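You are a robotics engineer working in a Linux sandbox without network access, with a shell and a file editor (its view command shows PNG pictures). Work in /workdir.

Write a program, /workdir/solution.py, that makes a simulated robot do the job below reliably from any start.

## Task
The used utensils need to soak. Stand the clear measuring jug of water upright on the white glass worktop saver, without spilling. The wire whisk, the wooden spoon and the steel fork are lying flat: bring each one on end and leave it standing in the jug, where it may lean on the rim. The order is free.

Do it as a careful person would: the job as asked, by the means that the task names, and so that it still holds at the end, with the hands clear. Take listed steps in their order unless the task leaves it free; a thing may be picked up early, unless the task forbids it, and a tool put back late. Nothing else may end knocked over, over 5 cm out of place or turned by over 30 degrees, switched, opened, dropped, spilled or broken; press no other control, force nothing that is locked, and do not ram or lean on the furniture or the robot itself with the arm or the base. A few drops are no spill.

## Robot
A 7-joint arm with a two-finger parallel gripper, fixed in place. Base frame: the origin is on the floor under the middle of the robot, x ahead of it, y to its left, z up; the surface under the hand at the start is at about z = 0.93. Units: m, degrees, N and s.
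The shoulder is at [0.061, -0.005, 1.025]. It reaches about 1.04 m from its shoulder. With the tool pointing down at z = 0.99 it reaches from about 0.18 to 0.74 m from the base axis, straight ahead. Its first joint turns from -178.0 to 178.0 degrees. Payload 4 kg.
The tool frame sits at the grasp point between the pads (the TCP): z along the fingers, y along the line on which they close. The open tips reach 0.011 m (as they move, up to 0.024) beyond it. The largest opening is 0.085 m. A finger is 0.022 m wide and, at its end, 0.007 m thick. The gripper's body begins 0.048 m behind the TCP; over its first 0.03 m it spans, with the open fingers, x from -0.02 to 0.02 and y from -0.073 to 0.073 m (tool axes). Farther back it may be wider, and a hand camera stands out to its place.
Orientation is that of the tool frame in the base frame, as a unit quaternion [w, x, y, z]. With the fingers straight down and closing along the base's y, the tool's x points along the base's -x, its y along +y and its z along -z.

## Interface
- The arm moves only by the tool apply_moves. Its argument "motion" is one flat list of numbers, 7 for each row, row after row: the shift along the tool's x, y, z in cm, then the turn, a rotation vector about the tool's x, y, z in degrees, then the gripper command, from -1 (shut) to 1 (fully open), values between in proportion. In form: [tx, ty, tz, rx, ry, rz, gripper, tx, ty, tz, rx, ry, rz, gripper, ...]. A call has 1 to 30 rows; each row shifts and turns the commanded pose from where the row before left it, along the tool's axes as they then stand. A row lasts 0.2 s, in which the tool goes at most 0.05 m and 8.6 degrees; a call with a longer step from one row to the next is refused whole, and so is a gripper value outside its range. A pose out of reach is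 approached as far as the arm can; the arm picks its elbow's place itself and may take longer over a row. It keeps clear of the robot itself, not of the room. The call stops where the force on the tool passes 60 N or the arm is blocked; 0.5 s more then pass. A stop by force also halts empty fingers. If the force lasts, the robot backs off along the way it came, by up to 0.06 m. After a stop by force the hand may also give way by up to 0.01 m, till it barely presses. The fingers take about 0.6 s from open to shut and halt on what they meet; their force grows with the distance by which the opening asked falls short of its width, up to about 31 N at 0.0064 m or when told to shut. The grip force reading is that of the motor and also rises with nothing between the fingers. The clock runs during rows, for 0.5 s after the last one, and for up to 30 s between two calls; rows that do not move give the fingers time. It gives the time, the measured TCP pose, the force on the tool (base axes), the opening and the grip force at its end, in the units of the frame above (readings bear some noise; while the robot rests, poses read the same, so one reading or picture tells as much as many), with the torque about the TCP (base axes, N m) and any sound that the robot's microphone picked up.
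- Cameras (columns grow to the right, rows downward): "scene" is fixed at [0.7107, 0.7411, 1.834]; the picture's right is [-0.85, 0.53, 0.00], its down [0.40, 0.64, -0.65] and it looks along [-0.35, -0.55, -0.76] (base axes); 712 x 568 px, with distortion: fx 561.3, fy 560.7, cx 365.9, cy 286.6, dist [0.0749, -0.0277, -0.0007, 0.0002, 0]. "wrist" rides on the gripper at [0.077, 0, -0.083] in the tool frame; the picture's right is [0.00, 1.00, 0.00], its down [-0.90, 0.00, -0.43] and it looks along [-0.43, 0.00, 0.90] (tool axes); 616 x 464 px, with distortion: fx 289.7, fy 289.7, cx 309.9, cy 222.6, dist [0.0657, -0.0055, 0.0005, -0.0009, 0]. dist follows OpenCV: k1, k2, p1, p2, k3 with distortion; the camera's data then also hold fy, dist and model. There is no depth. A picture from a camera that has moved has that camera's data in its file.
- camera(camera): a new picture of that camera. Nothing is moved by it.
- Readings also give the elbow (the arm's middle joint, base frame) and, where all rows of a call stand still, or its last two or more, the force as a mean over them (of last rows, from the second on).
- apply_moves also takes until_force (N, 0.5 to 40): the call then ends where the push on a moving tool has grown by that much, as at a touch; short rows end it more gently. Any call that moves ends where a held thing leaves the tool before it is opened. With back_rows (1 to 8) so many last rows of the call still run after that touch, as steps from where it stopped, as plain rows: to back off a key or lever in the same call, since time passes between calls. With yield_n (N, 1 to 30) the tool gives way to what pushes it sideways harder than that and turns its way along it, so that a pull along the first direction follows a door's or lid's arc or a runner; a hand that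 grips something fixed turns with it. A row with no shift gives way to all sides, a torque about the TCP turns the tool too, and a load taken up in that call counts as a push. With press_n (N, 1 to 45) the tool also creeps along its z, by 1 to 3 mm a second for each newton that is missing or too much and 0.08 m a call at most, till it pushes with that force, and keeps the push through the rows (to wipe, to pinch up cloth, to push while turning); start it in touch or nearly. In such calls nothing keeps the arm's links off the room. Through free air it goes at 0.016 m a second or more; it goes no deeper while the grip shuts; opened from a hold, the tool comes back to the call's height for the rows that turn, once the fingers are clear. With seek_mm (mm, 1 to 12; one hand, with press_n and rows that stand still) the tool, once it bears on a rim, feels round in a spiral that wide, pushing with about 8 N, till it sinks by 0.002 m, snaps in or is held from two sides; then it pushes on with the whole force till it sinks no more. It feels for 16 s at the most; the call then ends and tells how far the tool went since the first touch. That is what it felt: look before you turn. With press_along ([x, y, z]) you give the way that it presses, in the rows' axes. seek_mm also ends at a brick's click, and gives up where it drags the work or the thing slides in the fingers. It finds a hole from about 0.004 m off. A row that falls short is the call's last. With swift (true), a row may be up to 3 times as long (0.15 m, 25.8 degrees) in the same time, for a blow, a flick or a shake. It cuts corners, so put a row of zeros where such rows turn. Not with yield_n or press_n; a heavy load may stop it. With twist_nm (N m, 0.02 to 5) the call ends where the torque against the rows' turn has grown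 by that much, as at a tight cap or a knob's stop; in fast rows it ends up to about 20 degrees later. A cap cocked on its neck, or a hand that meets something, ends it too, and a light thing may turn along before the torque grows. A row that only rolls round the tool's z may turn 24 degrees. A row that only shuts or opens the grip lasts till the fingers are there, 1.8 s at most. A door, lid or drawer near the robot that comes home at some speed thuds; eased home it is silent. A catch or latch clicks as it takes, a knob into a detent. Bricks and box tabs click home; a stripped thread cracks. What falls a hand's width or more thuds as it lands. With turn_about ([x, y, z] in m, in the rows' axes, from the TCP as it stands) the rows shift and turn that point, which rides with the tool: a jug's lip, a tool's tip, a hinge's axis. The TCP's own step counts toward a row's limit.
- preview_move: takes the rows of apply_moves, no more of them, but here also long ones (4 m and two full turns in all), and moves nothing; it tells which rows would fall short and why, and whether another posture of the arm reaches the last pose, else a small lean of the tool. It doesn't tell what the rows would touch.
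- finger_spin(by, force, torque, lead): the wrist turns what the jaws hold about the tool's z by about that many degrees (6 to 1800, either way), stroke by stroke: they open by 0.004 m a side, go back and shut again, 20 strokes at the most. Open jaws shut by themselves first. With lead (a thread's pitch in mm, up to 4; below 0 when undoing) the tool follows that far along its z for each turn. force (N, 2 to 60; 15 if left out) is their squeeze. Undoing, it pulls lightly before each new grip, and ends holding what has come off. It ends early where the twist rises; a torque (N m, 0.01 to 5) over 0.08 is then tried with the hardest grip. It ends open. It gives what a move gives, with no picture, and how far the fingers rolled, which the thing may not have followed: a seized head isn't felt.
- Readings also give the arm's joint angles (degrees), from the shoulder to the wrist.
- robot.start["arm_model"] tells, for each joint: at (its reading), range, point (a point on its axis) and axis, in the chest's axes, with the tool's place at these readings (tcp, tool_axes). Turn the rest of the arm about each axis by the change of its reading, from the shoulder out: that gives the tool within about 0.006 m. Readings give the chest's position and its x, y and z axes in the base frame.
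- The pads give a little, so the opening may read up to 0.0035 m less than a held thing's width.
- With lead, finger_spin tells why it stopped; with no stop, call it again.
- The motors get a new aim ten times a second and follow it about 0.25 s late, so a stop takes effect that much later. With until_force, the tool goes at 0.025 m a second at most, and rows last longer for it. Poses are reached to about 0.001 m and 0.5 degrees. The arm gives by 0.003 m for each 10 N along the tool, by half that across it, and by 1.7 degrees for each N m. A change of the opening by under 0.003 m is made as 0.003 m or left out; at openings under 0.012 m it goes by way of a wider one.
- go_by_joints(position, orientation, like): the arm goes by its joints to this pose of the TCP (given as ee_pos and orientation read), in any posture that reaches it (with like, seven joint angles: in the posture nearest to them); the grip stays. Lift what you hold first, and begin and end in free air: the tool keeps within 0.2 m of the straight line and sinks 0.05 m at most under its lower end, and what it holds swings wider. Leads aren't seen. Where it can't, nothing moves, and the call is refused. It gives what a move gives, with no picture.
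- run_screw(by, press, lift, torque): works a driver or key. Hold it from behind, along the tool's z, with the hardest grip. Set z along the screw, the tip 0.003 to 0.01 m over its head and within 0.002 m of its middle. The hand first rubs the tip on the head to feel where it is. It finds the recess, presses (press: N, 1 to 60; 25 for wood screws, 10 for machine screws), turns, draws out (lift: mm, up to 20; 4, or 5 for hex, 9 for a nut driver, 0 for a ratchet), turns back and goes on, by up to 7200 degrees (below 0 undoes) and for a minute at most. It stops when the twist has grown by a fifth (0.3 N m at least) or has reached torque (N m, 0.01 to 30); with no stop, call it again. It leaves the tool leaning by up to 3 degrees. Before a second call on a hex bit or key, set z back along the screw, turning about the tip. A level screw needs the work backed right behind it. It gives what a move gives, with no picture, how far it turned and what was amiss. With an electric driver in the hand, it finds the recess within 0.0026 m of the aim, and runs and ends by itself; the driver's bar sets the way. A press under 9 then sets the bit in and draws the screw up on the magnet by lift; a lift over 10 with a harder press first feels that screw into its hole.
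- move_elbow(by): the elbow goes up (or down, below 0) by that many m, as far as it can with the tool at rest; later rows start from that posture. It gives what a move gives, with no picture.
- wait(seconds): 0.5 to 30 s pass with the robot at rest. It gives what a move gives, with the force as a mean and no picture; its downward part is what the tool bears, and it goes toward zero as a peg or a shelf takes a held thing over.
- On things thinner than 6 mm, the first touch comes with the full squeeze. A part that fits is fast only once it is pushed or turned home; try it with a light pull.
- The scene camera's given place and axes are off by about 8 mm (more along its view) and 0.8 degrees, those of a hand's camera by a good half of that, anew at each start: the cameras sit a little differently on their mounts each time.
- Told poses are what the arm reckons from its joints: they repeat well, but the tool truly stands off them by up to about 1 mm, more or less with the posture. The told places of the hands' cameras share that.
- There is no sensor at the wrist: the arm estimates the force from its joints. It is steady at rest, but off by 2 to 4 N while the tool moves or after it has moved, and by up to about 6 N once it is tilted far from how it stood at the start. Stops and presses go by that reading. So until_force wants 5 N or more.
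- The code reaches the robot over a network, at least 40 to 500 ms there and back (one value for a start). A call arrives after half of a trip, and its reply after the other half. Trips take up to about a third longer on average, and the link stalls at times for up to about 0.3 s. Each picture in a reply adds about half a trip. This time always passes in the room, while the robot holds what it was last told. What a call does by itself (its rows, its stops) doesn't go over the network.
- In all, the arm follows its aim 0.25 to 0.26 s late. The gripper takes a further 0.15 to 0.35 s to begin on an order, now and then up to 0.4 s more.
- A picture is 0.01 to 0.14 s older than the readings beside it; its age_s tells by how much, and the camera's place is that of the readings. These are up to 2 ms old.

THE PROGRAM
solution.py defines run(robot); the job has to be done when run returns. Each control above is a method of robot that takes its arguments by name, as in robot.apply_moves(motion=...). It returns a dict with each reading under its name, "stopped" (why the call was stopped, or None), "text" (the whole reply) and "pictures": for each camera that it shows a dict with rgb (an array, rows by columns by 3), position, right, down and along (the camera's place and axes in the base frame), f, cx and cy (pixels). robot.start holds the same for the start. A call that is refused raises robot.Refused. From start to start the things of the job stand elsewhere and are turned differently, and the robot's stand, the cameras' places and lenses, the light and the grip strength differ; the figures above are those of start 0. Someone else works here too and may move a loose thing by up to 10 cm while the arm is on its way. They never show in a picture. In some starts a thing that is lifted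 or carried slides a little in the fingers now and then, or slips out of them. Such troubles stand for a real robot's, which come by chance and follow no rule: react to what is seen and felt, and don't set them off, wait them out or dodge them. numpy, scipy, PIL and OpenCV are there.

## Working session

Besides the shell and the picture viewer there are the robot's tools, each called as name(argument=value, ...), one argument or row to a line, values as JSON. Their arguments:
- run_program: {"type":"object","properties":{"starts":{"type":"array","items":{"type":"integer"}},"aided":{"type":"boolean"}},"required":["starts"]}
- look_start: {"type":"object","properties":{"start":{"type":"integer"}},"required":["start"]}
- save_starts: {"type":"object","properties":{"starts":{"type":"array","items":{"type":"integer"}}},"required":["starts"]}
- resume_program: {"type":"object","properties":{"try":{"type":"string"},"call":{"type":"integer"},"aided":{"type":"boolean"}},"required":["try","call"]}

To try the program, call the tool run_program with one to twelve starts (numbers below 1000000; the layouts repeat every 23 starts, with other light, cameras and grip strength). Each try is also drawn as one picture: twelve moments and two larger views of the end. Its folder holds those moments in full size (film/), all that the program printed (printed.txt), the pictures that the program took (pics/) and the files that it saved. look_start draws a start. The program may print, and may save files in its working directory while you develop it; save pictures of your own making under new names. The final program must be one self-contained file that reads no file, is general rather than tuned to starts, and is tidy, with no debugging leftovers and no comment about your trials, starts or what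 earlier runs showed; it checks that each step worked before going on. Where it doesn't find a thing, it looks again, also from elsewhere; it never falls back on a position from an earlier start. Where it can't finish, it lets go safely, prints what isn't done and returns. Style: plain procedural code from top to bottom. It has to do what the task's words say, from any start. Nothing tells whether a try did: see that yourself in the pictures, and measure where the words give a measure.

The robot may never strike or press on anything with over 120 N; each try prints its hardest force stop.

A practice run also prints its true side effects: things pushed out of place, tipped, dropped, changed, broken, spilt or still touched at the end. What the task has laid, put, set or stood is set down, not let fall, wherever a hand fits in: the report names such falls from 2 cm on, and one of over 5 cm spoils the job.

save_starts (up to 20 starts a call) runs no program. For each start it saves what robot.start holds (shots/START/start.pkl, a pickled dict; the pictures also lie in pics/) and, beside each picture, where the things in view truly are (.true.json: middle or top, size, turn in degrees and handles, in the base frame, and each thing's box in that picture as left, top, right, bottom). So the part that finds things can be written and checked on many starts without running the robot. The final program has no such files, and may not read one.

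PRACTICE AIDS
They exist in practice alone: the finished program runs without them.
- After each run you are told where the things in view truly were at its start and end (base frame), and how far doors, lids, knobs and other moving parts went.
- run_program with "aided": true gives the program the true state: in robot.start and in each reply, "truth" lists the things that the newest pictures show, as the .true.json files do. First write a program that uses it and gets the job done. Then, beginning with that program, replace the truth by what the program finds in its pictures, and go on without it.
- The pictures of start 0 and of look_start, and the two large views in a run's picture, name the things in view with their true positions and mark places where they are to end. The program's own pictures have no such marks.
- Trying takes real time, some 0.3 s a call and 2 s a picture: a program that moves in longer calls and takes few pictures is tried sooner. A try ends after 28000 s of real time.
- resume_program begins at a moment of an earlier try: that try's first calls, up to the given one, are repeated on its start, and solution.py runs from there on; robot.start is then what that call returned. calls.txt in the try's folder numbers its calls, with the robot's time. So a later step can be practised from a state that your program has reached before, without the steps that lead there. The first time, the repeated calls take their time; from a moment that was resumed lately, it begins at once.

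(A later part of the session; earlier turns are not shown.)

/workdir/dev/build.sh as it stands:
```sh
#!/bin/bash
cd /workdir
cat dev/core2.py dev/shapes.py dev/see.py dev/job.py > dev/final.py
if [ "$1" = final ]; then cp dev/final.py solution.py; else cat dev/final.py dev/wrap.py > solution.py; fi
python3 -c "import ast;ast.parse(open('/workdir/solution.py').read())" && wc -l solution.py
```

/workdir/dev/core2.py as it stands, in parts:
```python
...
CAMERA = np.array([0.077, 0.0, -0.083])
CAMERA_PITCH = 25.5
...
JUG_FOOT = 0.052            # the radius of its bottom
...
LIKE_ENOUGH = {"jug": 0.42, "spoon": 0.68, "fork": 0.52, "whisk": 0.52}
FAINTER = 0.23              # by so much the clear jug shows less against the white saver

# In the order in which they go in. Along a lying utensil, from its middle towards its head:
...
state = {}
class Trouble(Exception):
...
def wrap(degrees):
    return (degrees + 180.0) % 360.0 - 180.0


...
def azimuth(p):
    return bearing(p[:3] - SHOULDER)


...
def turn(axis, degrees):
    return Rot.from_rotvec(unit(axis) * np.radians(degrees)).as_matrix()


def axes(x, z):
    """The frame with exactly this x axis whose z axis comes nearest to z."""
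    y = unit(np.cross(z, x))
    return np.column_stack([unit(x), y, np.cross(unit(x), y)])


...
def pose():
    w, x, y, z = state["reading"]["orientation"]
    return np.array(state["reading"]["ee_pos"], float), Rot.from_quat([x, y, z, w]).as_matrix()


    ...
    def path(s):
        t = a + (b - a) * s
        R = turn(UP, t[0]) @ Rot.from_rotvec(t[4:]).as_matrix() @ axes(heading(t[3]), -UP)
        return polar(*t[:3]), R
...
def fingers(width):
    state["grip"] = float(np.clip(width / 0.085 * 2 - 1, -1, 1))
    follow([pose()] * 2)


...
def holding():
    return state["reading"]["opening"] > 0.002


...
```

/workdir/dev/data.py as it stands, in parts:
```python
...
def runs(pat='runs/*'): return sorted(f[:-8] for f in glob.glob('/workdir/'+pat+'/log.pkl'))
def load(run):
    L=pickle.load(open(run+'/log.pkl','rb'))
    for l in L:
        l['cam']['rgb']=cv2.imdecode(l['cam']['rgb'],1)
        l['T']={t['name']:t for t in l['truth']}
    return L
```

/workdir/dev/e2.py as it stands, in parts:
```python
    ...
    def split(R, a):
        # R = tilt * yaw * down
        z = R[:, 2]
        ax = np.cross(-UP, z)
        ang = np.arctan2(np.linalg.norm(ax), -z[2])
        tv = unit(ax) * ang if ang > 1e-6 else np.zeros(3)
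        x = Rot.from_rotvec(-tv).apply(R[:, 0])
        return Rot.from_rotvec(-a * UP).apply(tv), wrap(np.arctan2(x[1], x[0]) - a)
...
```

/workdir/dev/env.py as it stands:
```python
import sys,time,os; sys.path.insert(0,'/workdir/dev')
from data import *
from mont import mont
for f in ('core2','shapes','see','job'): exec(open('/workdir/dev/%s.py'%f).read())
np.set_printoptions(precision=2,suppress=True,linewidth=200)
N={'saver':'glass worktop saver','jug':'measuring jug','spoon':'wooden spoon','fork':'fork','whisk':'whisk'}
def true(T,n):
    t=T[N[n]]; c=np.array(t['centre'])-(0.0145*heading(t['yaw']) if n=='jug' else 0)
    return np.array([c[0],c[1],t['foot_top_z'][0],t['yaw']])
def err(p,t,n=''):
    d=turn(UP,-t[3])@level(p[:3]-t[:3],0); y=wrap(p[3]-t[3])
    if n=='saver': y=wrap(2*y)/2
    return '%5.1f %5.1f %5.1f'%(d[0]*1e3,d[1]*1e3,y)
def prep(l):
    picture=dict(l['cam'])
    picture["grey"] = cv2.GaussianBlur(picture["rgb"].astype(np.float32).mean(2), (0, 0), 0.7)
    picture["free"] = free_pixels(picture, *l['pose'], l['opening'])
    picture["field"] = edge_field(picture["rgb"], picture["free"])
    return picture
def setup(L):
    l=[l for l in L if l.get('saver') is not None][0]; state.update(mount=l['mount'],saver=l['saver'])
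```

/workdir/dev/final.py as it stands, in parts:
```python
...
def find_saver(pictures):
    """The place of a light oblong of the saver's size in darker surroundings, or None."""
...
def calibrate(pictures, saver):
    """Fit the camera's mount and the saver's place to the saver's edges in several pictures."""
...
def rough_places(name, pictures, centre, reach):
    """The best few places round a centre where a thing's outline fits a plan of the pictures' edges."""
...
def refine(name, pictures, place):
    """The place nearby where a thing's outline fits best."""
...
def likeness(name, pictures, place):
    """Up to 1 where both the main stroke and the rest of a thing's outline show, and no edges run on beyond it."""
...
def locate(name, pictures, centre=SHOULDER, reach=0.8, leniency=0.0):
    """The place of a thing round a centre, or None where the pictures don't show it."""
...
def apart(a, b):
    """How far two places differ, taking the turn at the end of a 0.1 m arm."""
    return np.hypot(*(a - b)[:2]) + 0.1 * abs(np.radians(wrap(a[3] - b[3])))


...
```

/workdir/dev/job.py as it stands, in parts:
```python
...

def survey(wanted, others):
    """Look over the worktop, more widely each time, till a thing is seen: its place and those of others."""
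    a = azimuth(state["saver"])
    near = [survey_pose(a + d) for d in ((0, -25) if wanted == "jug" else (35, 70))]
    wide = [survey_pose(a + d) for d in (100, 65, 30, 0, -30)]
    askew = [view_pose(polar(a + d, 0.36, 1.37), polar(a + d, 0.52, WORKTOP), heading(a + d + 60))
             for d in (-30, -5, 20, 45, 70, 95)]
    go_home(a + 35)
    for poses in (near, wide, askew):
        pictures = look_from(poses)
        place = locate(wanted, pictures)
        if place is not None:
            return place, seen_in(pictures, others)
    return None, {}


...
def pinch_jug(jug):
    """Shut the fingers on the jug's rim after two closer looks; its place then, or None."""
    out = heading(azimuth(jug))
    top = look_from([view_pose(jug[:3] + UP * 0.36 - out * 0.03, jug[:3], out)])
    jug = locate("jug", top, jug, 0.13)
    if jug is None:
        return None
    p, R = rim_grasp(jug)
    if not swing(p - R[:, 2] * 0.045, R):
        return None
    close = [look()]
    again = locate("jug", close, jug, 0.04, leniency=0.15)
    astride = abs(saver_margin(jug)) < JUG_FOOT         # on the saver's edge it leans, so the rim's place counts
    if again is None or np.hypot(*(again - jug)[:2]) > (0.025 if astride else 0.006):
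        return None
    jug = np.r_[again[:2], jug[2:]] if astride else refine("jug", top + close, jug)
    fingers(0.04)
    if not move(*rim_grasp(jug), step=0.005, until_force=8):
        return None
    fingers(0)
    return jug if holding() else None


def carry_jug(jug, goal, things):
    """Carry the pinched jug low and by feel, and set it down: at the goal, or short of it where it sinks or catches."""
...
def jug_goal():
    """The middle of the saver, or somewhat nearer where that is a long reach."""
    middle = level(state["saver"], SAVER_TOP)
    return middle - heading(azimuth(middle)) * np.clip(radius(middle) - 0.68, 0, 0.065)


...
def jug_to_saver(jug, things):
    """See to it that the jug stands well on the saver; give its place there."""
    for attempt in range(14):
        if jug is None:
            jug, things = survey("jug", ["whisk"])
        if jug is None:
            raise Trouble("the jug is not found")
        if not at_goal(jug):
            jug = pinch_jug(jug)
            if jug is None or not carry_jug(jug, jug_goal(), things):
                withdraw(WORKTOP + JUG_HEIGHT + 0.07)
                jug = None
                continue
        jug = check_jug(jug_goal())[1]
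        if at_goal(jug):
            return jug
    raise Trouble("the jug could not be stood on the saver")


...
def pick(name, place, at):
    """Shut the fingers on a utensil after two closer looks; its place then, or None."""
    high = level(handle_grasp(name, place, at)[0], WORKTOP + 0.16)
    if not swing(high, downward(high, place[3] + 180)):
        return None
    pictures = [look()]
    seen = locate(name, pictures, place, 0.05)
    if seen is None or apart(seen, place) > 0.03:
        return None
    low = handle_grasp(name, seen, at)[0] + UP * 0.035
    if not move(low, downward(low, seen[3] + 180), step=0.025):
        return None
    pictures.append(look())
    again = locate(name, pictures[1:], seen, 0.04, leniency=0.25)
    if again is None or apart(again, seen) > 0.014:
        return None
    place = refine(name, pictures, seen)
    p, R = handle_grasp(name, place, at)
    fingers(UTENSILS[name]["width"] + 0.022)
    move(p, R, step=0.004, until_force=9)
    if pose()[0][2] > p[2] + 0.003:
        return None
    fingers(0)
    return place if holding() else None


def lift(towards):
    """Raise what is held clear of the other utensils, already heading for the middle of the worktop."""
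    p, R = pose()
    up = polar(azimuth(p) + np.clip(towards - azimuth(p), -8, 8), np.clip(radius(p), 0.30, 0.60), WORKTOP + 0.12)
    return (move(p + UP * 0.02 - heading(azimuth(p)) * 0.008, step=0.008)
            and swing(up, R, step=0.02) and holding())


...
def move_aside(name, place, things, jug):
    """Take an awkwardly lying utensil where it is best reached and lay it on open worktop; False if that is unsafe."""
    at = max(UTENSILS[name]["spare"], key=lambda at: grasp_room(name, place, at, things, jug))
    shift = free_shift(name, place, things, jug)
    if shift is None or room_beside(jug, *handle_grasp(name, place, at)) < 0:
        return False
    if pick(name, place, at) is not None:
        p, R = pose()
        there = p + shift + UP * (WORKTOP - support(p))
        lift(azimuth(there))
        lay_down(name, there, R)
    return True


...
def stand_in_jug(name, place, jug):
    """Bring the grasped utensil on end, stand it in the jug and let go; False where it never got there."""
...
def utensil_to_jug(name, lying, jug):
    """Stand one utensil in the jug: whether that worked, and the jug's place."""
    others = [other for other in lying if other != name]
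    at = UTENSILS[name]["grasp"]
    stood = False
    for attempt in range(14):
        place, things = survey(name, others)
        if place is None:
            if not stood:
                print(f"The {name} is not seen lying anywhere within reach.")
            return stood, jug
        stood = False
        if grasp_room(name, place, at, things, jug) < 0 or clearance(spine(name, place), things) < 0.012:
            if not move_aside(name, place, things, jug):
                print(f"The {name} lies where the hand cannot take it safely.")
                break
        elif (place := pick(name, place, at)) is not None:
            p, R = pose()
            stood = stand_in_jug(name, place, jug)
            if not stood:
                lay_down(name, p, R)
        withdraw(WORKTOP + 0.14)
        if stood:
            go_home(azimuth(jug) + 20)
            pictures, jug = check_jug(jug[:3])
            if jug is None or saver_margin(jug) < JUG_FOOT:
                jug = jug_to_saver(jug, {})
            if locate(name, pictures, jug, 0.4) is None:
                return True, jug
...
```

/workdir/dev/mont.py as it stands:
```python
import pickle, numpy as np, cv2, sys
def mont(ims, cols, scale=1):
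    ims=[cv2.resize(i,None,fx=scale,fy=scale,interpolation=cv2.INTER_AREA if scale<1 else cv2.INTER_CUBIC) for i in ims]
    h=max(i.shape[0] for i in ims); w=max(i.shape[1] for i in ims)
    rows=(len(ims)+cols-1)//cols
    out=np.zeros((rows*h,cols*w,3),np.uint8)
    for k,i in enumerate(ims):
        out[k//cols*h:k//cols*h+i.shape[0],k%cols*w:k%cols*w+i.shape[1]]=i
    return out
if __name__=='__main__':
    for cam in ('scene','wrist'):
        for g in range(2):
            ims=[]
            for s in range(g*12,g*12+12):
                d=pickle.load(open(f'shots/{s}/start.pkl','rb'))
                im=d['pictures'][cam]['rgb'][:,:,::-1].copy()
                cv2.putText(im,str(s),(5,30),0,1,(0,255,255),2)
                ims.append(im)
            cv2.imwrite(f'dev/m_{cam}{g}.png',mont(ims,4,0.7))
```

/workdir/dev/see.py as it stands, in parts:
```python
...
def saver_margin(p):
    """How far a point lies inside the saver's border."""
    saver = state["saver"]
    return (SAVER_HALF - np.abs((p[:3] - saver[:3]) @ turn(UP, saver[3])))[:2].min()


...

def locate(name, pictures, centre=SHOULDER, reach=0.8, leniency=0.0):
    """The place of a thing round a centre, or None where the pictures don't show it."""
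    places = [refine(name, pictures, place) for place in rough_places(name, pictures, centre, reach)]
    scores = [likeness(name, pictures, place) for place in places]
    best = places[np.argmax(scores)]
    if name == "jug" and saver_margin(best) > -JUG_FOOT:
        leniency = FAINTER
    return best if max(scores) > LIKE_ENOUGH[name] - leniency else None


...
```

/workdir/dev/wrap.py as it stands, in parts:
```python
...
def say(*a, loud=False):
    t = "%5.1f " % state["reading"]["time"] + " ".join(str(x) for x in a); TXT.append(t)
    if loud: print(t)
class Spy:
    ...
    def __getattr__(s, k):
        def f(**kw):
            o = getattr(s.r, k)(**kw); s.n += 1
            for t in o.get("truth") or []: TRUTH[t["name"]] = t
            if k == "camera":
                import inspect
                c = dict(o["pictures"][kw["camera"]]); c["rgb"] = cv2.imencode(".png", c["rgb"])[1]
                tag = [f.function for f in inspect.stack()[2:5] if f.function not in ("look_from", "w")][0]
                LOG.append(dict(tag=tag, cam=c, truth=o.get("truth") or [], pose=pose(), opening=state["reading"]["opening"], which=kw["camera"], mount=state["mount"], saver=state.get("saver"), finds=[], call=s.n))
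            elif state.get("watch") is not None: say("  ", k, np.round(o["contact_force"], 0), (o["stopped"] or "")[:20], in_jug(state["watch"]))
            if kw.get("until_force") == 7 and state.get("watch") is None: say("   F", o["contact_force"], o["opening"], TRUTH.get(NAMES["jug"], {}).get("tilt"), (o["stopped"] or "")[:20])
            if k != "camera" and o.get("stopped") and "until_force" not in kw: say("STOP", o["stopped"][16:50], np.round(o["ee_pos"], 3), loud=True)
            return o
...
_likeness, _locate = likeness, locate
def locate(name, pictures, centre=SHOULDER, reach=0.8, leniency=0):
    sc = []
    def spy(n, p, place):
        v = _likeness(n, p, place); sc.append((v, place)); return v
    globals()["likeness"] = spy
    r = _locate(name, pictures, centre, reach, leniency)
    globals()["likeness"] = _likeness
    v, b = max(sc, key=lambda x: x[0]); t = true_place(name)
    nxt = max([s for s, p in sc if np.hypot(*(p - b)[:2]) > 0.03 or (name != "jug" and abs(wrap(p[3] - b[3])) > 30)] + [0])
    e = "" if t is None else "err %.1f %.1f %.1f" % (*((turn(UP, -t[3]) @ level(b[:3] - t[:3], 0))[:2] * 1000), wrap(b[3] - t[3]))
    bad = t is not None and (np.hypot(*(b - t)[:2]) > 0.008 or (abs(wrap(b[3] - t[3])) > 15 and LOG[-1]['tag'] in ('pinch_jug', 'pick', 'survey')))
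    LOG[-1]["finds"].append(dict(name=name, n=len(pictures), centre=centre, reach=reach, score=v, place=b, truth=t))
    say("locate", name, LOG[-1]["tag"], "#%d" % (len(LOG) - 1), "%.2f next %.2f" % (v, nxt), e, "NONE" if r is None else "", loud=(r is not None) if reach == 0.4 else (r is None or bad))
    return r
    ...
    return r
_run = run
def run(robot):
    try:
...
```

View /workdir/runs/037_start109/film.png

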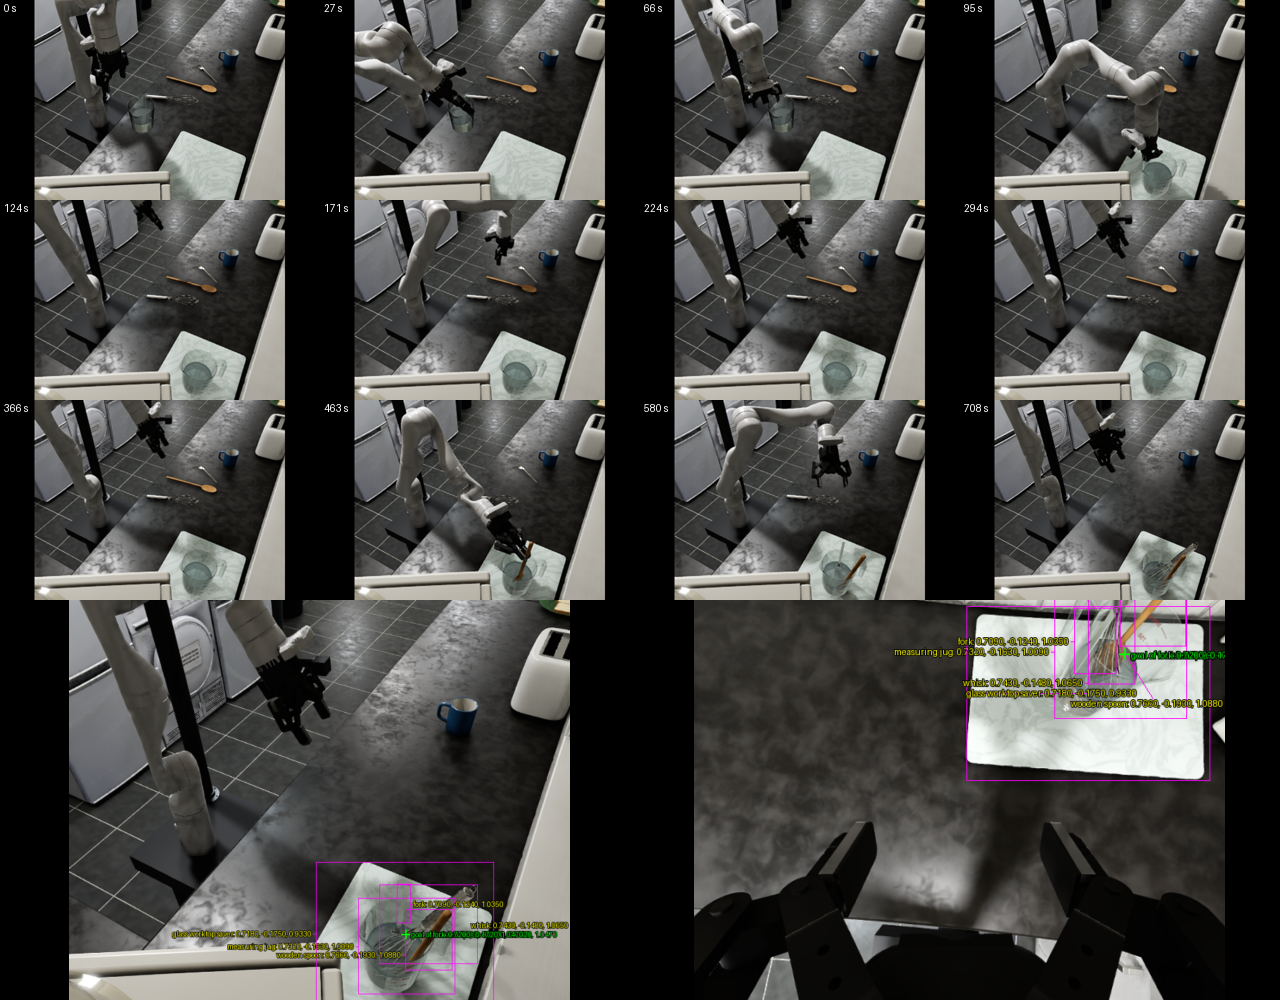

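```bash
cd /workdir; cp solution.py dev/final_v1.py; ls runs/037_start109 runs/037_start109/film; head -c 1500 runs/037_start109/calls.txt; for d in runs/037*; do echo $d $(grep -c -i "left the tool" $d/calls.txt) $(grep -c -i "stopped" $d/calls.txt); done
```

```text
runs/037_start109:
calls.txt
film
film.png
pics
printed.txt
solution.py

runs/037_start109/film:
00_0s.png
01_27s.png
02_66s.png
03_95s.png
04_124s.png
05_171s.png
06_224s.png
07_294s.png
08_366s.png
09_463s.png
10_580s.png
11_708s.png
1 8.5 s go_by_joints
2 9.5 s apply_moves
3 10.7 s wait
4 10.9 s camera
5 13.2 s apply_moves
6 14.4 s wait
7 14.7 s camera
8 17.5 s apply_moves
9 18.7 s wait
10 18.9 s camera
11 21.1 s apply_moves
12 22.3 s wait
13 22.5 s camera
14 27.4 s apply_moves
15 28.6 s wait
16 28.8 s camera
17 34.1 s apply_moves
18 35.4 s wait
19 35.6 s camera
20 43.7 s go_by_joints
21 45.0 s wait
22 45.3 s camera
23 59.8 s apply_moves
24 61.1 s wait
25 61.3 s camera
26 64.4 s apply_moves
27 65.6 s wait
28 65.8 s camera
29 68.5 s apply_moves
30 71.1 s apply_moves
31 72.6 s apply_moves
32 74.4 s apply_moves
33 78.6 s apply_moves
34 82.8 s apply_moves
35 87.0 s apply_moves
36 91.4 s apply_moves
37 94.7 s apply_moves
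38 97.2 s apply_moves
39 98.9 s apply_moves
40 100.6 s apply_moves
41 104.1 s apply_moves
42 105.4 s wait
43 105.7 s camera
44 108.7 s apply_moves
45 109.9 s wait
46 110.2 s camera
47 117.7 s go_by_joints
48 118.6 s apply_moves
49 119.9 s wait
50 120.2 s camera
51 122.4 s apply_moves
52 123.7 s wait
53 124.0 s camera
54 136.1 s apply_moves
55 137.3 s wait
56 137.6 s camera
57 139.8 s apply_moves
58 141.0 s wait
59 141.3 s camera
60 143.0 s apply_moves
61 144.3 s apply_moves
62 145.7 s apply_moves
63 153.2 s go_by_joints
64 154.2 s apply_moves
65 155.4 s wait
66 155.6 s camera
67 157.9 s apply_moves
68 159.1 s wait
69 159.3 s camera
70 171.4 s apply_moves
71 172.7 s wait
72 172.9 s camera
73 175.2 s apply_moves
74 176.5 s wait
75 176.7 s camera
76 178.5 s apply_moves
77 179.9 s apply_moves
78 runs/037_start100 0 0
runs/037_start101 0 0
runs/037_start102 0 0
runs/037_start103 0 0
runs/037_start104 0 0
runs/037_start105 0 0
runs/037_start106 0 0
runs/037_start107 0 0
runs/037_start108 0 0
runs/037_start109 0 0
runs/037_start110 0 0
runs/037_start111 0 0
```

```bash
cd /workdir && ls runs/037_start109/pics | head -100 | tr '\n' ' '; cat runs/037_start109/pics/059_wrist.json; sed -n 78,215p runs/037_start109/calls.txt | awk '{printf "%s:%s:%s ", $1,$2,substr($4,1,2)}'; cat dev/data.py dev/ov.py
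```

```text
000_scene.json 000_scene.png 000_wrist.json 000_wrist.png 005_wrist.json 005_wrist.png 009_wrist.json 009_wrist.png 012_wrist.json 012_wrist.png 016_wrist.json 016_wrist.png 020_wrist.json 020_wrist.png 024_wrist.json 024_wrist.png 028_wrist.json 028_wrist.png 032_wrist.json 032_wrist.png 036_wrist.json 036_wrist.png 056_wrist.json 056_wrist.png 060_wrist.json 060_wrist.png 065_wrist.json 065_wrist.png 068_wrist.json 068_wrist.png 073_wrist.json 073_wrist.png 076_wrist.json 076_wrist.png 085_wrist.json 085_wrist.png 088_wrist.json 088_wrist.png 092_wrist.json 092_wrist.png 095_wrist.json 095_wrist.png 104_wrist.json 104_wrist.png 107_wrist.json 107_wrist.png 111_wrist.json 111_wrist.png 114_wrist.json 114_wrist.png 122_wrist.json 122_wrist.png 125_wrist.json 125_wrist.png 129_wrist.json 129_wrist.png 132_wrist.json 132_wrist.png 140_wrist.json 140_wrist.png 143_wrist.json 143_wrist.png 147_wrist.json 147_wrist.png 150_wrist.json 150_wrist.png 158_wrist.json 158_wrist.png 161_wrist.json 161_wrist.png 165_wrist.json 165_wrist.png 168_wrist.json 168_wrist.png 176_wrist.json 176_wrist.png 179_wrist.json 179_wrist.png 183_wrist.json 183_wrist.png 186_wrist.json 186_wrist.png 194_wrist.json 194_wrist.png 197_wrist.json 197_wrist.png 200_wrist.json 200_wrist.png 204_wrist.json 204_wrist.png 211_wrist.json 211_wrist.png 214_wrist.json 214_wrist.png 218_wrist.json 218_wrist.png 221_wrist.json 221_wrist.png 231_wrist.json 231_wrist.png 78:181.2:ap 79:188.7:go 80:189.8:ap 81:191.1:wa 82:191.3:ca 83:193.4:ap 84:194.6:wa 85:194.9:ca 86:207.0:ap 87:208.3:wa 88:208.6:ca 89:210.8:ap 90:212.0:wa 91:212.2:ca 92:213.9:ap 93:215.2:ap 94:216.6:ap 95:224.0:go 96:224.9:ap 97:226.2:wa 98:226.4:ca 99:228.6:ap 100:229.8:wa 101:230.1:ca 102:241.5:ap 103:242.8:wa 104:243.0:ca 105:245.4:ap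 106:246.6:wa 107:246.9:ca 108:248.6:ap 109:249.9:ap 110:251.3:ap 111:258.8:go 112:259.9:ap 113:261.1:wa 114:261.4:ca 115:263.4:ap 116:264.7:wa 117:265.0:ca 118:277.0:ap 119:278.3:wa 120:278.5:ca 121:280.8:ap 122:282.0:wa 123:282.3:ca 124:284.0:ap 125:285.3:ap 126:286.7:ap 127:294.2:go 128:295.1:ap 129:296.4:wa 130:296.7:ca 131:298.9:ap 132:300.1:wa 133:300.4:ca 134:312.1:ap 135:313.3:wa 136:313.6:ca 137:316.0:ap 138:317.3:wa 139:317.5:ca 140:319.2:ap 141:320.6:ap 142:321.9:ap 143:329.4:go 144:330.4:ap 145:331.6:wa 146:331.9:ca 147:334.1:ap 148:335.3:wa 149:335.6:ca 150:346.9:ap 151:348.2:wa 152:348.4:ca 153:350.6:ap 154:351.9:wa 155:352.2:ca 156:353.8:ap 157:355.2:ap 158:356.5:ap 159:363.9:go 160:364.9:ap 161:366.2:wa 162:366.4:ca 163:368.6:ap 164:369.9:wa 165:370.1:ca 166:381.4:ap 167:382.7:wa 168:383.0:ca 169:385.2:ap 170:386.5:wa 171:386.8:ca 172:388.5:ap 173:389.8:ap 174:391.1:ap 175:398.7:go 176:399.6:ap 177:400.9:wa 178:401.1:ca 179:403.2:ap 180:404.4:wa 181:404.7:ca 182:416.2:ap 183:417.4:wa 184:417.6:ca 185:420.0:ap 186:421.3:wa 187:421.5:ca 188:423.8:ap 189:426.4:ap 190:428.1:ap 191:429.4:ap 192:431.4:ap 193:437.5:ap 194:439.7:ap 195:440.9:wa 196:441.2:ca 197:443.7:ap 198:447.6:ap 199:449.9:ap 200:458.5:ap 201:462.3:ap 202:463.4:ap 203:466.0:ap 204:467.6:ap 205:470.4:ap 206:472.4:ap 207:476.4:ap 208:477.6:ap 209:480.8:go 210:482.7:ap 211:483.9:wa 212:484.1:ca 213:487.4:ap 214:488.6:wa 215:488.9:ca import pickle,glob,cv2,numpy as np
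def runs(pat='runs/*'): return sorted(f[:-8] for f in glob.glob('/workdir/'+pat+'/log.pkl'))
def load(run):
    L=pickle.load(open(run+'/log.pkl','rb'))
    for l in L:
        l['cam']['rgb']=cv2.imdecode(l['cam']['rgb'],1)
        l['T']={t['name']:t for t in l['truth']}
    return L
exec(open('/workdir/dev/env.py').read())
ims=[]
for spec in sys.argv[1:]:
    run,ks=spec.split(':'); L=load(run); setup(L)
    for k in map(int,ks.split(',')):
        l=L[k]; p=l['cam']; im=p['rgb'][:,:,::-1].copy()
        for f in [f for j in range(k,min(k+6,len(L))) for f in L[j]['finds'] if j-f['n']<k]:
            w=OUTLINES[f['name']][:,6]
            for q in project(p,placed(OUTLINES[f['name']],f['place'][None])[0][0])[w>0][::2]: cv2.circle(im,tuple(q.round().astype(int)),0,(0,255,0),-1)
        cv2.putText(im,'%s %d %s'%(run[-11:],k,l['tag']),(5,20),0,.6,(0,255,255),2); ims.append(im)
cv2.imwrite('dev/a.png',mont(ims,3,1))cat: runs/037_start109/pics/059_wrist.json: No such file or directory
```

```bash
cd /workdir && cat runs/037_start109/pics/076_wrist.json; python3 - <<'E'
import cv2,numpy as np
d='/workdir/runs/037_start109/pics/'
cv2.imwrite('/workdir/dev/a.png',np.hstack([cv2.imread(d+'%03d_wrist.png'%k) for k in (73,76)]))
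E
```

```text
{"position": [0.324, 0.3502, 1.0714], "right": [-0.0831, 0.9965, -0.0031], "down": [0.898, 0.0762, 0.4334], "along": [0.4322, 0.0332, -0.9012], "f": 289.7, "cx": 309.9, "cy": 222.6, "fy": 289.7, "dist": [0.0657, -0.0055, 0.0005, -0.0009, 0], "model": "radial", "age_s": 0.052}
```

View /workdir/dev/a.png

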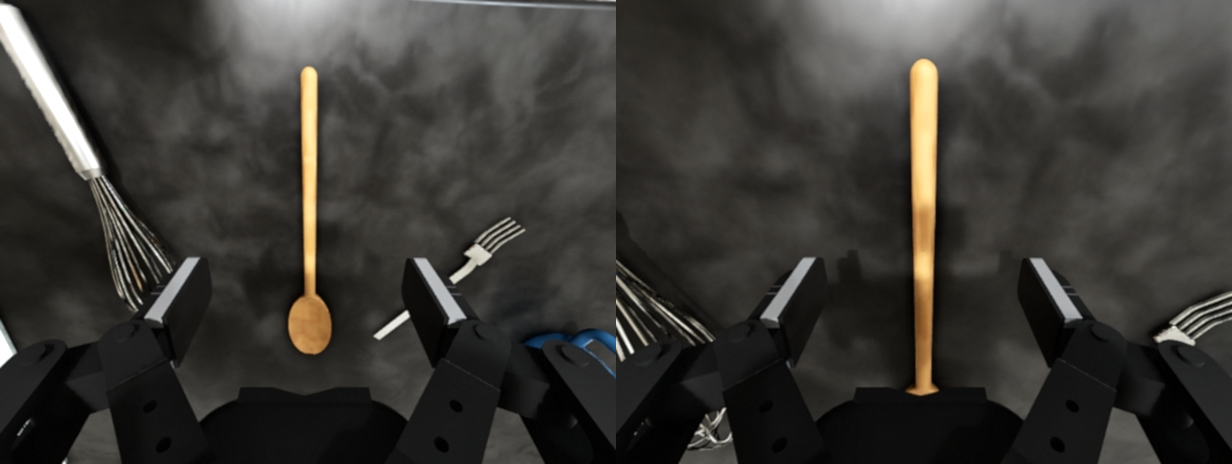

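```bash
cd /workdir && cat > dev/pics.py <<'E'
import json,glob
def pic(path,opening=0.085):
    c=json.load(open(path[:-4]+'.json')); c={k:(np.array(v) if isinstance(v,list) else v) for k,v in c.items()}
    c['rgb']=cv2.imread(path)[:,:,::-1].copy()
    R=axes(-c['down'],c['along'])@turn([0,1,0],CAMERA_PITCH)
    return prep(dict(cam=c,pose=(c['position']-R@CAMERA,R),opening=opening))
def boot(run):
    fs=sorted(glob.glob(run+'/pics/*_wrist.png'))[1:]
    state['mount']=np.zeros(6); P=[pic(f) for f in fs[:7]]
    state['mount'],state['saver']=calibrate(P,find_saver(P[:4])); return fs
E
cat > dev/t17.py <<'E'
exec(open('/workdir/dev/env.py').read()); exec(open('/workdir/dev/pics.py').read())
run='/workdir/runs/037_start109'; fs=boot(run); print(state['mount']*1000)
for a,b in ((73,76),(92,95),(218,221)):
    A,B=pic(run+'/pics/%03d_wrist.png'%a),pic(run+'/pics/%03d_wrist.png'%b)
    seen=locate('spoon',[A],np.array([.465,.361,.93,5]),0.05); print(seen*[1e3,1e3,1,1],likeness('spoon',[A],seen))
    pl=[refine('spoon',[B],p) for p in rough_places('spoon',[B],seen,0.04)]
    print([(round(likeness('spoon',[B],p),3),round(apart(p,seen),4)) for p in pl])
E
python3 dev/t17.py; cat dev/t13.py
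```

```text
[  2.16   6.18 -11.07  -3.32   0.48  -2.17]
[465.52 361.76   0.93   4.51] 0.9564712698308107
[(np.float64(0.414), np.float64(0.0007)), (np.float64(0.033), np.float64(0.3626)), (np.float64(0.212), np.float64(0.3088)), (np.float64(0.127), np.float64(0.039)), (np.float64(0.206), np.float64(0.2967)), (np.float64(0.231), np.float64(0.314)), (np.float64(0.146), np.float64(0.0221)), (np.float64(0.165), np.float64(0.0484)), (np.float64(0.197), np.float64(0.3305)), (np.float64(0.106), np.float64(0.0346)), (np.float64(0.162), np.float64(0.1006)), (np.float64(0.177), np.float64(0.306))]
[465.7  361.98   0.93   4.45] 0.95314094266184
[(np.float64(0.426), np.float64(0.0008)), (np.float64(0.035), np.float64(0.3632)), (np.float64(0.218), np.float64(0.308)), (np.float64(0.18), np.float64(0.0442)), (np.float64(0.245), np.float64(0.3153)), (np.float64(0.128), np.float64(0.0245)), (np.float64(0.189), np.float64(0.3136)), (np.float64(0.084), np.float64(0.0276)), (np.float64(0.196), np.float64(0.3269)), (np.float64(0.16), np.float64(0.0544)), (np.float64(0.167), np.float64(0.1006)), (np.float64(0.194), np.float64(0.3033))]
[465.5  361.96   0.93   4.51] 0.9574806509691458
[(np.float64(0.431), np.float64(0.0004)), (np.float64(0.044), np.float64(0.3626)), (np.float64(0.213), np.float64(0.32)), (np.float64(0.214), np.float64(0.293)), (np.float64(0.176), np.float64(0.0448)), (np.float64(0.244), np.float64(0.3129)), (np.float64(0.152), np.float64(0.0232)), (np.float64(0.18), np.float64(0.3111)), (np.float64(0.203), np.float64(0.3262)), (np.float64(0.094), np.float64(0.0281)), (np.float64(0.163), np.float64(0.1003)), (np.float64(0.163), np.float64(0.2975))]
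exec(open('/workdir/dev/env.py').read())
R={}
for run in runs(sys.argv[1]):
    L=load(run); setup(L)
    for k,l in enumerate(L):
        for f in l['finds']:
            if f['truth'] is not None and np.hypot(*(f['place']-f['truth'])[:2])<0.008:
                tag=l['tag']+('-low' if f['reach']==.04 else '')
                R.setdefault((f['name'],tag),[]).append(likeness(f['name'],[prep(x) for x in L[k+1-f['n']:k+1]],f['place']))
for k in sorted(R): print(k,len(R[k]),np.sort(R[k])[:4],np.round(np.median(R[k]),2))
```

```bash
cd /workdir && cat > dev/t18.py <<'E'
exec(open('/workdir/dev/env.py').read())
R={};F={}
for run in runs('runs/0[1-9]*'):
    if run.split('/')[-1]<'019': continue
    try: L=load(run); setup(L)
    except Exception as e: continue
    for k,l in enumerate(L):
        for f in l.get('finds',[]):
            if f['truth'] is None: continue
            tag=l['tag']+('-low' if f['reach']==.04 else '')+('-lying?' if f['reach']==.4 else '')
            ok=np.hypot(*(f['place']-f['truth'])[:2])<0.008
            s=likeness(f['name'],[prep(x) for x in L[k+1-f['n']:k+1]],f['place'])
            (R if ok else F).setdefault((f['name'],tag),[]).append((round(float(s),2),run.split('/')[-1][:3]+'_'+run.split('start')[-1],k))
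for k in sorted(R): print(k,len(R[k]),sorted(R[k])[:3],np.median([x[0] for x in R[k]]))
print('wrong')
for k in sorted(F): print(k,len(F[k]),sorted(F[k])[::-1][:4])
E
time python3 dev/t18.py
```

```text
('fork', 'pick') 30 [(0.68, '019_8', 20), (0.69, '019_8', 24), (0.72, '033_7', 20)] 0.77
('fork', 'pick-low') 28 [(0.52, '034_42', 21), (0.59, '019_1', 21), (0.63, '019_8', 21)] 0.7
('fork', 'survey') 52 [(0.61, '034_46', 19), (0.67, '033_7', 19), (0.68, '033_17', 16)] 0.735
('jug', 'check_jug') 83 [(0.27, '034_43', 35), (0.29, '034_67', 31), (0.3, '034_45', 31)] 0.46
('jug', 'get_bearings') 27 [(0.56, '035_70', 6), (0.56, '036_70', 6), (0.63, '019_1', 6)] 0.81
('jug', 'move_jug') 6 [(0.8, '019_2', 7), (0.86, '019_6', 7), (0.86, '019_7', 7)] 0.875
('jug', 'move_jug-low') 6 [(0.55, '019_2', 8), (0.55, '019_7', 8), (0.58, '019_6', 8)] 0.58
('jug', 'pinch_jug') 74 [(0.48, '035_76', 15), (0.49, '035_76', 19), (0.49, '035_76', 55)] 0.62
('jug', 'pinch_jug-low') 67 [(0.34, '035_70', 24), (0.34, '035_70', 40), (0.34, '035_70', 56)] 0.49
('jug', 'stand_in_jug') 61 [(0.34, '019_8', 41), (0.35, '033_17', 37), (0.35, '034_45', 29)] 0.51
('jug', 'survey') 55 [(0.35, '036_85', 14), (0.36, '035_85', 18), (0.36, '035_85', 26)] 0.61
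('spoon', 'pick') 23 [(0.75, '033_18', 13), (0.87, '033_7', 13), (0.9, '034_45', 13)] 0.93
('spoon', 'pick-low') 22 [(0.49, '034_42', 14), (0.56, '019_8', 14), (0.56, '034_46', 14)] 0.645
('spoon', 'survey') 23 [(0.95, '033_13', 24), (0.95, '034_46', 12), (0.96, '033_15', 12)] 0.97
('whisk', 'get_bearings') 27 [(0.67, '033_7', 6), (0.7, '019_7', 6), (0.71, '034_45', 6)] 0.81
('whisk', 'pick') 28 [(0.64, '034_46', 31), (0.65, '034_45', 27), (0.7, '019_6', 35)] 0.765
('whisk', 'pick-low') 27 [(0.46, '019_8', 32), (0.47, '034_42', 32), (0.48, '019_11', 36)] 0.53
('whisk', 'survey') 105 [(0.5, '035_85', 26), (0.51, '035_85', 50), (0.52, '035_85', 18)] 0.73
wrong
('fork', 'check_jug-lying?') 20 [(0.43, '034_58', 24), (0.43, '034_42', 24), (0.42, '033_18', 32), (0.42, '033_17', 28)]
('fork', 'pick-low') 2 [(0.27, '034_43', 21), (0.17, '019_6', 21)]
('fork', 'survey') 1 [(0.51, '034_46', 12)]
('jug', 'check_jug') 1 [(0.18, '019_7', 10)]
('jug', 'move_jug') 5 [(0.26, '019_7', 81), (0.26, '019_7', 38), (0.25, '019_7', 67), (0.24, '019_7', 53)]
('jug', 'move_jug-low') 2 [(0.15, '019_7', 39), (0.08, '019_7', 82)]
('jug', 'pinch_jug') 6 [(0.56, '035_76', 39), (0.56, '035_76', 35), (0.55, '035_76', 51), (0.55, '035_76', 31)]
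('jug', 'pinch_jug-low') 13 [(0.32, '035_76', 52), (0.32, '035_76', 36), (0.32, '035_76', 32), (0.31, '035_76', 44)]
('jug', 'survey') 19 [(0.54, '035_76', 46), (0.51, '035_76', 22), (0.5, '035_76', 26), (0.4, '036_85', 18)]
('spoon', 'check_jug-lying?') 20 [(0.55, '033_17', 21), (0.53, '034_60', 17), (0.53, '034_55', 21), (0.53, '033_18', 25)]
('spoon', 'pick-low') 1 [(0.22, '033_18', 18)]
('whisk', 'check_jug-lying?') 20 [(0.54, '034_67', 31), (0.49, '034_58', 31), (0.48, '033_7', 31), (0.48, '033_16', 31)]
('whisk', 'pick-low') 1 [(0.11, '033_17', 32)]
('whisk', 'survey') 43 [(0.51, '033_13', 10), (0.5, '036_76', 26), (0.5, '036_76', 22), (0.5, '036_76', 18)]
real	0m40.144s
user	0m39.632s
sys	0m0.608s
```

View /workdir/runs/037_start104/film.png

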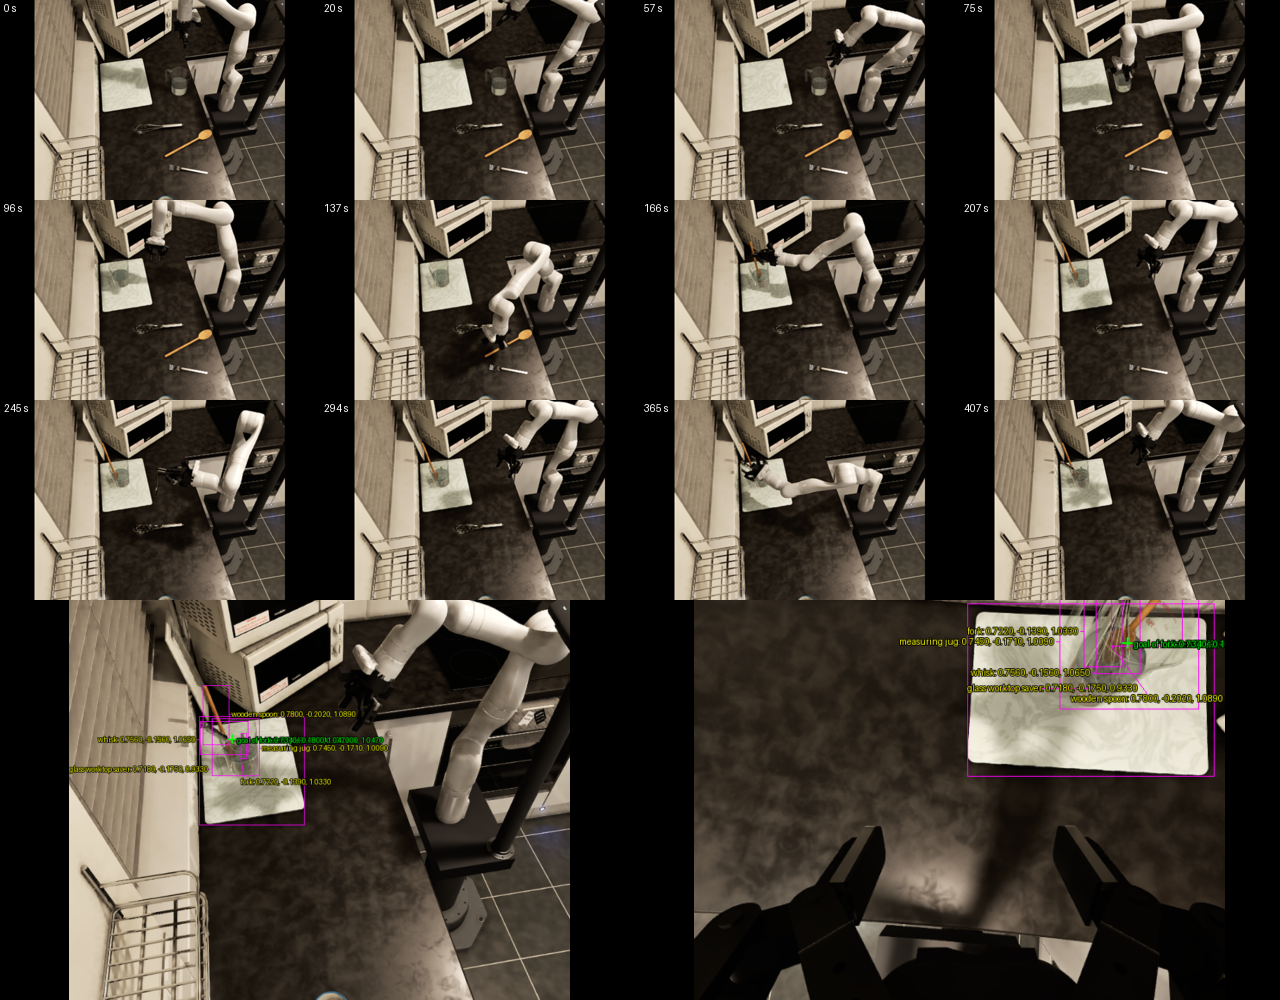

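```bash
cd /workdir && for d in runs/037*; do echo -n "${d##*start}: "; awk '{c=substr($4,1,1); if(c=="w")next; if(c=="g"){printf " G%d",$2} else printf "%s",c}' $d/calls.txt; echo; done
```

```text
100:  G7acacacacacac G37cacacaaaaaaaaaaaaacac G104acacacacaaaaaaacaaaaaaaaaaaa G174acac G190acacacacaaaaaaaaaaaa G230acacacacaaaaaaacaaaaaaaaaaaa G296acac G312acacacacaaaaaaacaaaaaaaaaaaaaaaa G403acaca
101:  G8acacacacacac G40cacacaaaaa G73acacacacaaaaaaaaaaaaacac G145acacacacaaaaaaacaaaaaaaaaaaa G216acac G232acacacacaaaaaaaaaaaa G274acacacacaaaaaaacaaaacaaaaaaaaaaaa G351acac G367acacacacaaaaaaacaaaaaaaaaaaaaaaa G461acaca
102:  G9acacacacacac G44cacacaaaaaaaaaaaaa G93acacacacaaaaaaaaaaaaacac G163acacacacaaaaaaacaaaaaaaaaaaa G237acac G255acacacacaaaaaaacaaaaaaaaaaaa G323acac G340acacacacaaaaaaacaaaaaaaaaaaaaaaa G437acaca
103:  G9acacacacacac G40cacacaaaaaaaaaaaaaacac G108acacacacaaaaaaacaaaaaaaaaaaa G187acac G203acacacacaaaaaaacaaaaaaaaaaaa G277acac G293acacacacaaaaaaacaaaaaaaaaaaaaaaa G386acaca
104:  G8acacacacacac G42cacacaaaaaaaaaaaaacac G114acacacacaaaaaaacaaaaaaaaaaaa G189acac G204acacacacaaaaaaacaaaaaaaaaaaa G278acac G293acacacacaaaaaaacaaaaaaaaaaaaaaaa G394acaca
105:  G8acacacacacac G40cacacaaaaaaaaaaaaaacac G111acacacacaaaaaaacaaaaaaaaaaaa G187acac G203acacacacaaaaaaaaa G242acacacacaaaaaaaaa G282acacacacaaaaaaacaaaaaaaaaaaa G356acac G371acacacacaaaaaaacaaaaaaaaaaaaaaaa G471acaca
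106:  G8acacacacacac G40cacacaaaaaaaaaaaaacac G110acacacacaaaaaaacaaaaaaaaaaaa G189acac G205acacacacaaa G230acacacacaaaaaaaaaaaa G272acacacacaaaaaaacaaaaaaaaaaaa G342acac G357acacacacaaaaaaacaaaaaaaaaaaaaaaa G455acaca
107:  G7acacacacacac G38cacacaaaaaaaaaaaaaacac G100acacacacaaaaaaacaaaaaaaaaaaa G173acac G189acacacacaaaaaaaaaaaa G231acacacacaaaaaaacaaaaaaaaaaaa G298acac G313acacacacaaaaaaacaaaaaaaaaaaaaaaa G414acaca
108:  G7acacacacacac G38cacacaaaaaaaaaaaaaacac G105acacacacaaaaaaacaaaaaaaaaaaa G181acac G196acacacacaaaaaaaaa G239acacacacaaaaaaacaaaaaaaaaaaa G308acac G323acacacacaaaaaaacaaaaaaaaaaaaaaaa G414acaca
109:  G8acacacacacac G43cacacaaaaaaaaaaaaacac G117acacacacaaa G153acacacacaaa G188acacacacaaa G224acacacacaaa G258acacacacaaa G294acacacacaaa G329acacacacaaa G363acacacacaaa G398acacacacaaaaaaacaaaaaaaaaaaa G480acac G497acacacacaaaaaaacaaaaaaaaaaaa G572acac G589acacacacaaaaaaacaaaaaaaaaaaaaaaa G694acaca
110:  G8acacacacacac G39cacacaaaaaaaaaaaaaaaaacac G111acacacacaaaaaaaaaaaa G155acacacacaaaaaaacaaaaaaaaaaaa G231acac G247acacacacaaaaaaacaaaaaaaaaaaa G317acac G332acacacacaaaaaaacaaaaaaaaaaaaaaaa G429acaca
111:  G8acacacacacac G41cacacaaaaaaaaaaaaacac G111acacacacaaaaaaacaaaaaaaaaaaa G186acac G203acacacacaaaaaaacaaaaaaaaaaaa G276acac G293acacacacaaaaaaacaaaaaaaaaaaaaaaa G395acaca
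```

```bash
cd /workdir && python3 - <<'E'
def sub(f,*pairs):
    s=open(f).read()
    for a,b in pairs:
        assert s.count(a)==1,(f,a,s.count(a))
        s=s.replace(a,b)
    open(f,'w').write(s)
sub('dev/core2.py',('''FAINTER = 0.23              # by so much the clear jug shows less against the white saver
''','''PARTLY_LIKE = 0.27          # enough in a close-up, where the hand hides part of a thing
FAINTLY_LIKE = 0.19         # enough for the clear jug against the white saver
'''))
sub('dev/see.py',('reach=0.8, leniency=0.0)','reach=0.8, close_up=False)'),
('''    if name == "jug" and saver_margin(best) > -JUG_FOOT:
        leniency = FAINTER
    return best if max(scores) > LIKE_ENOUGH[name] - leniency else None
''','''    faint = name == "jug" and saver_margin(best) > -JUG_FOOT
    enough = FAINTLY_LIKE if faint else PARTLY_LIKE if close_up else LIKE_ENOUGH[name]
    return best if max(scores) > enough else None
'''))
sub('dev/job.py',('leniency=0.15','close_up=True'),('leniency=0.25','close_up=True'),
('def survey(wanted, others):','def survey(wanted, others, attempt):'),
('    for poses in (near, wide, askew):\n','    for poses in (near, wide, askew)[attempt // 5:]:\n'),
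('survey("jug", ["whisk"])','survey("jug", ["whisk"], attempt)'),
('survey(name, others)','survey(name, others, attempt)'),
('''            if jug is None or not carry_jug(jug, jug_goal(), things):
''','''            if jug is None or not carry_jug(jug, jug_goal(), things):
                print("The jug", "was not where it had been seen." if jug is None else "slid or caught on the way.")
'''),
('''        elif (place := pick(name, place, at)) is not None:
            p, R = pose()
            stood = stand_in_jug(name, place, jug)
            if not stood:
''','''        elif (place := pick(name, place, at)) is None:
            print(f"The {name} was not where it had been seen.")
        else:
            p, R = pose()
            stood = stand_in_jug(name, place, jug)
            if not stood:
                print(f"The {name}", "did not go into the jug." if holding() else "slipped out of the fingers.")
'''),
('''        lift(azimuth(there))
''','''        if not lift(azimuth(there)) and not holding():
            print(f"The {name} slipped out of the fingers.")
'''))
sub('dev/wrap.py',('reach=0.8, leniency=0):','reach=0.8, close_up=False):'),('reach, leniency)','reach, close_up)'),
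('''            if k != "camera" and o.get("stopped") and''','''            if k != "camera" and "fell short" in o.get("text", "") + str(o.get("stopped")): say("SHORT", o["text"][:300], loud=True)
            if k != "camera" and o.get("stopped") and'''))
s=open('dev/wrap.py').read()
s=s.replace('_run = run\n','''_follow = follow
def follow(way, per_call=30, **how):
    r = _follow(way, per_call, **how)
    if not r and not state["reading"]["stopped"]:
        import inspect
        p, R = pose(); say("NOT ARRIVED", [f.function for f in inspect.stack()[1:5]], np.round((p - way[-1][0]) * 1000), np.round(np.degrees(Rot.from_matrix(R.T @ way[-1][1]).magnitude()), 1), np.round(state["reading"]["joint angles"]), state["reading"]["text"][:200], loud=True)
    return r
_run = run
''')
open('dev/wrap.py','w').write(s)
E
dev/build.sh
```

```text
1014 solution.py
```

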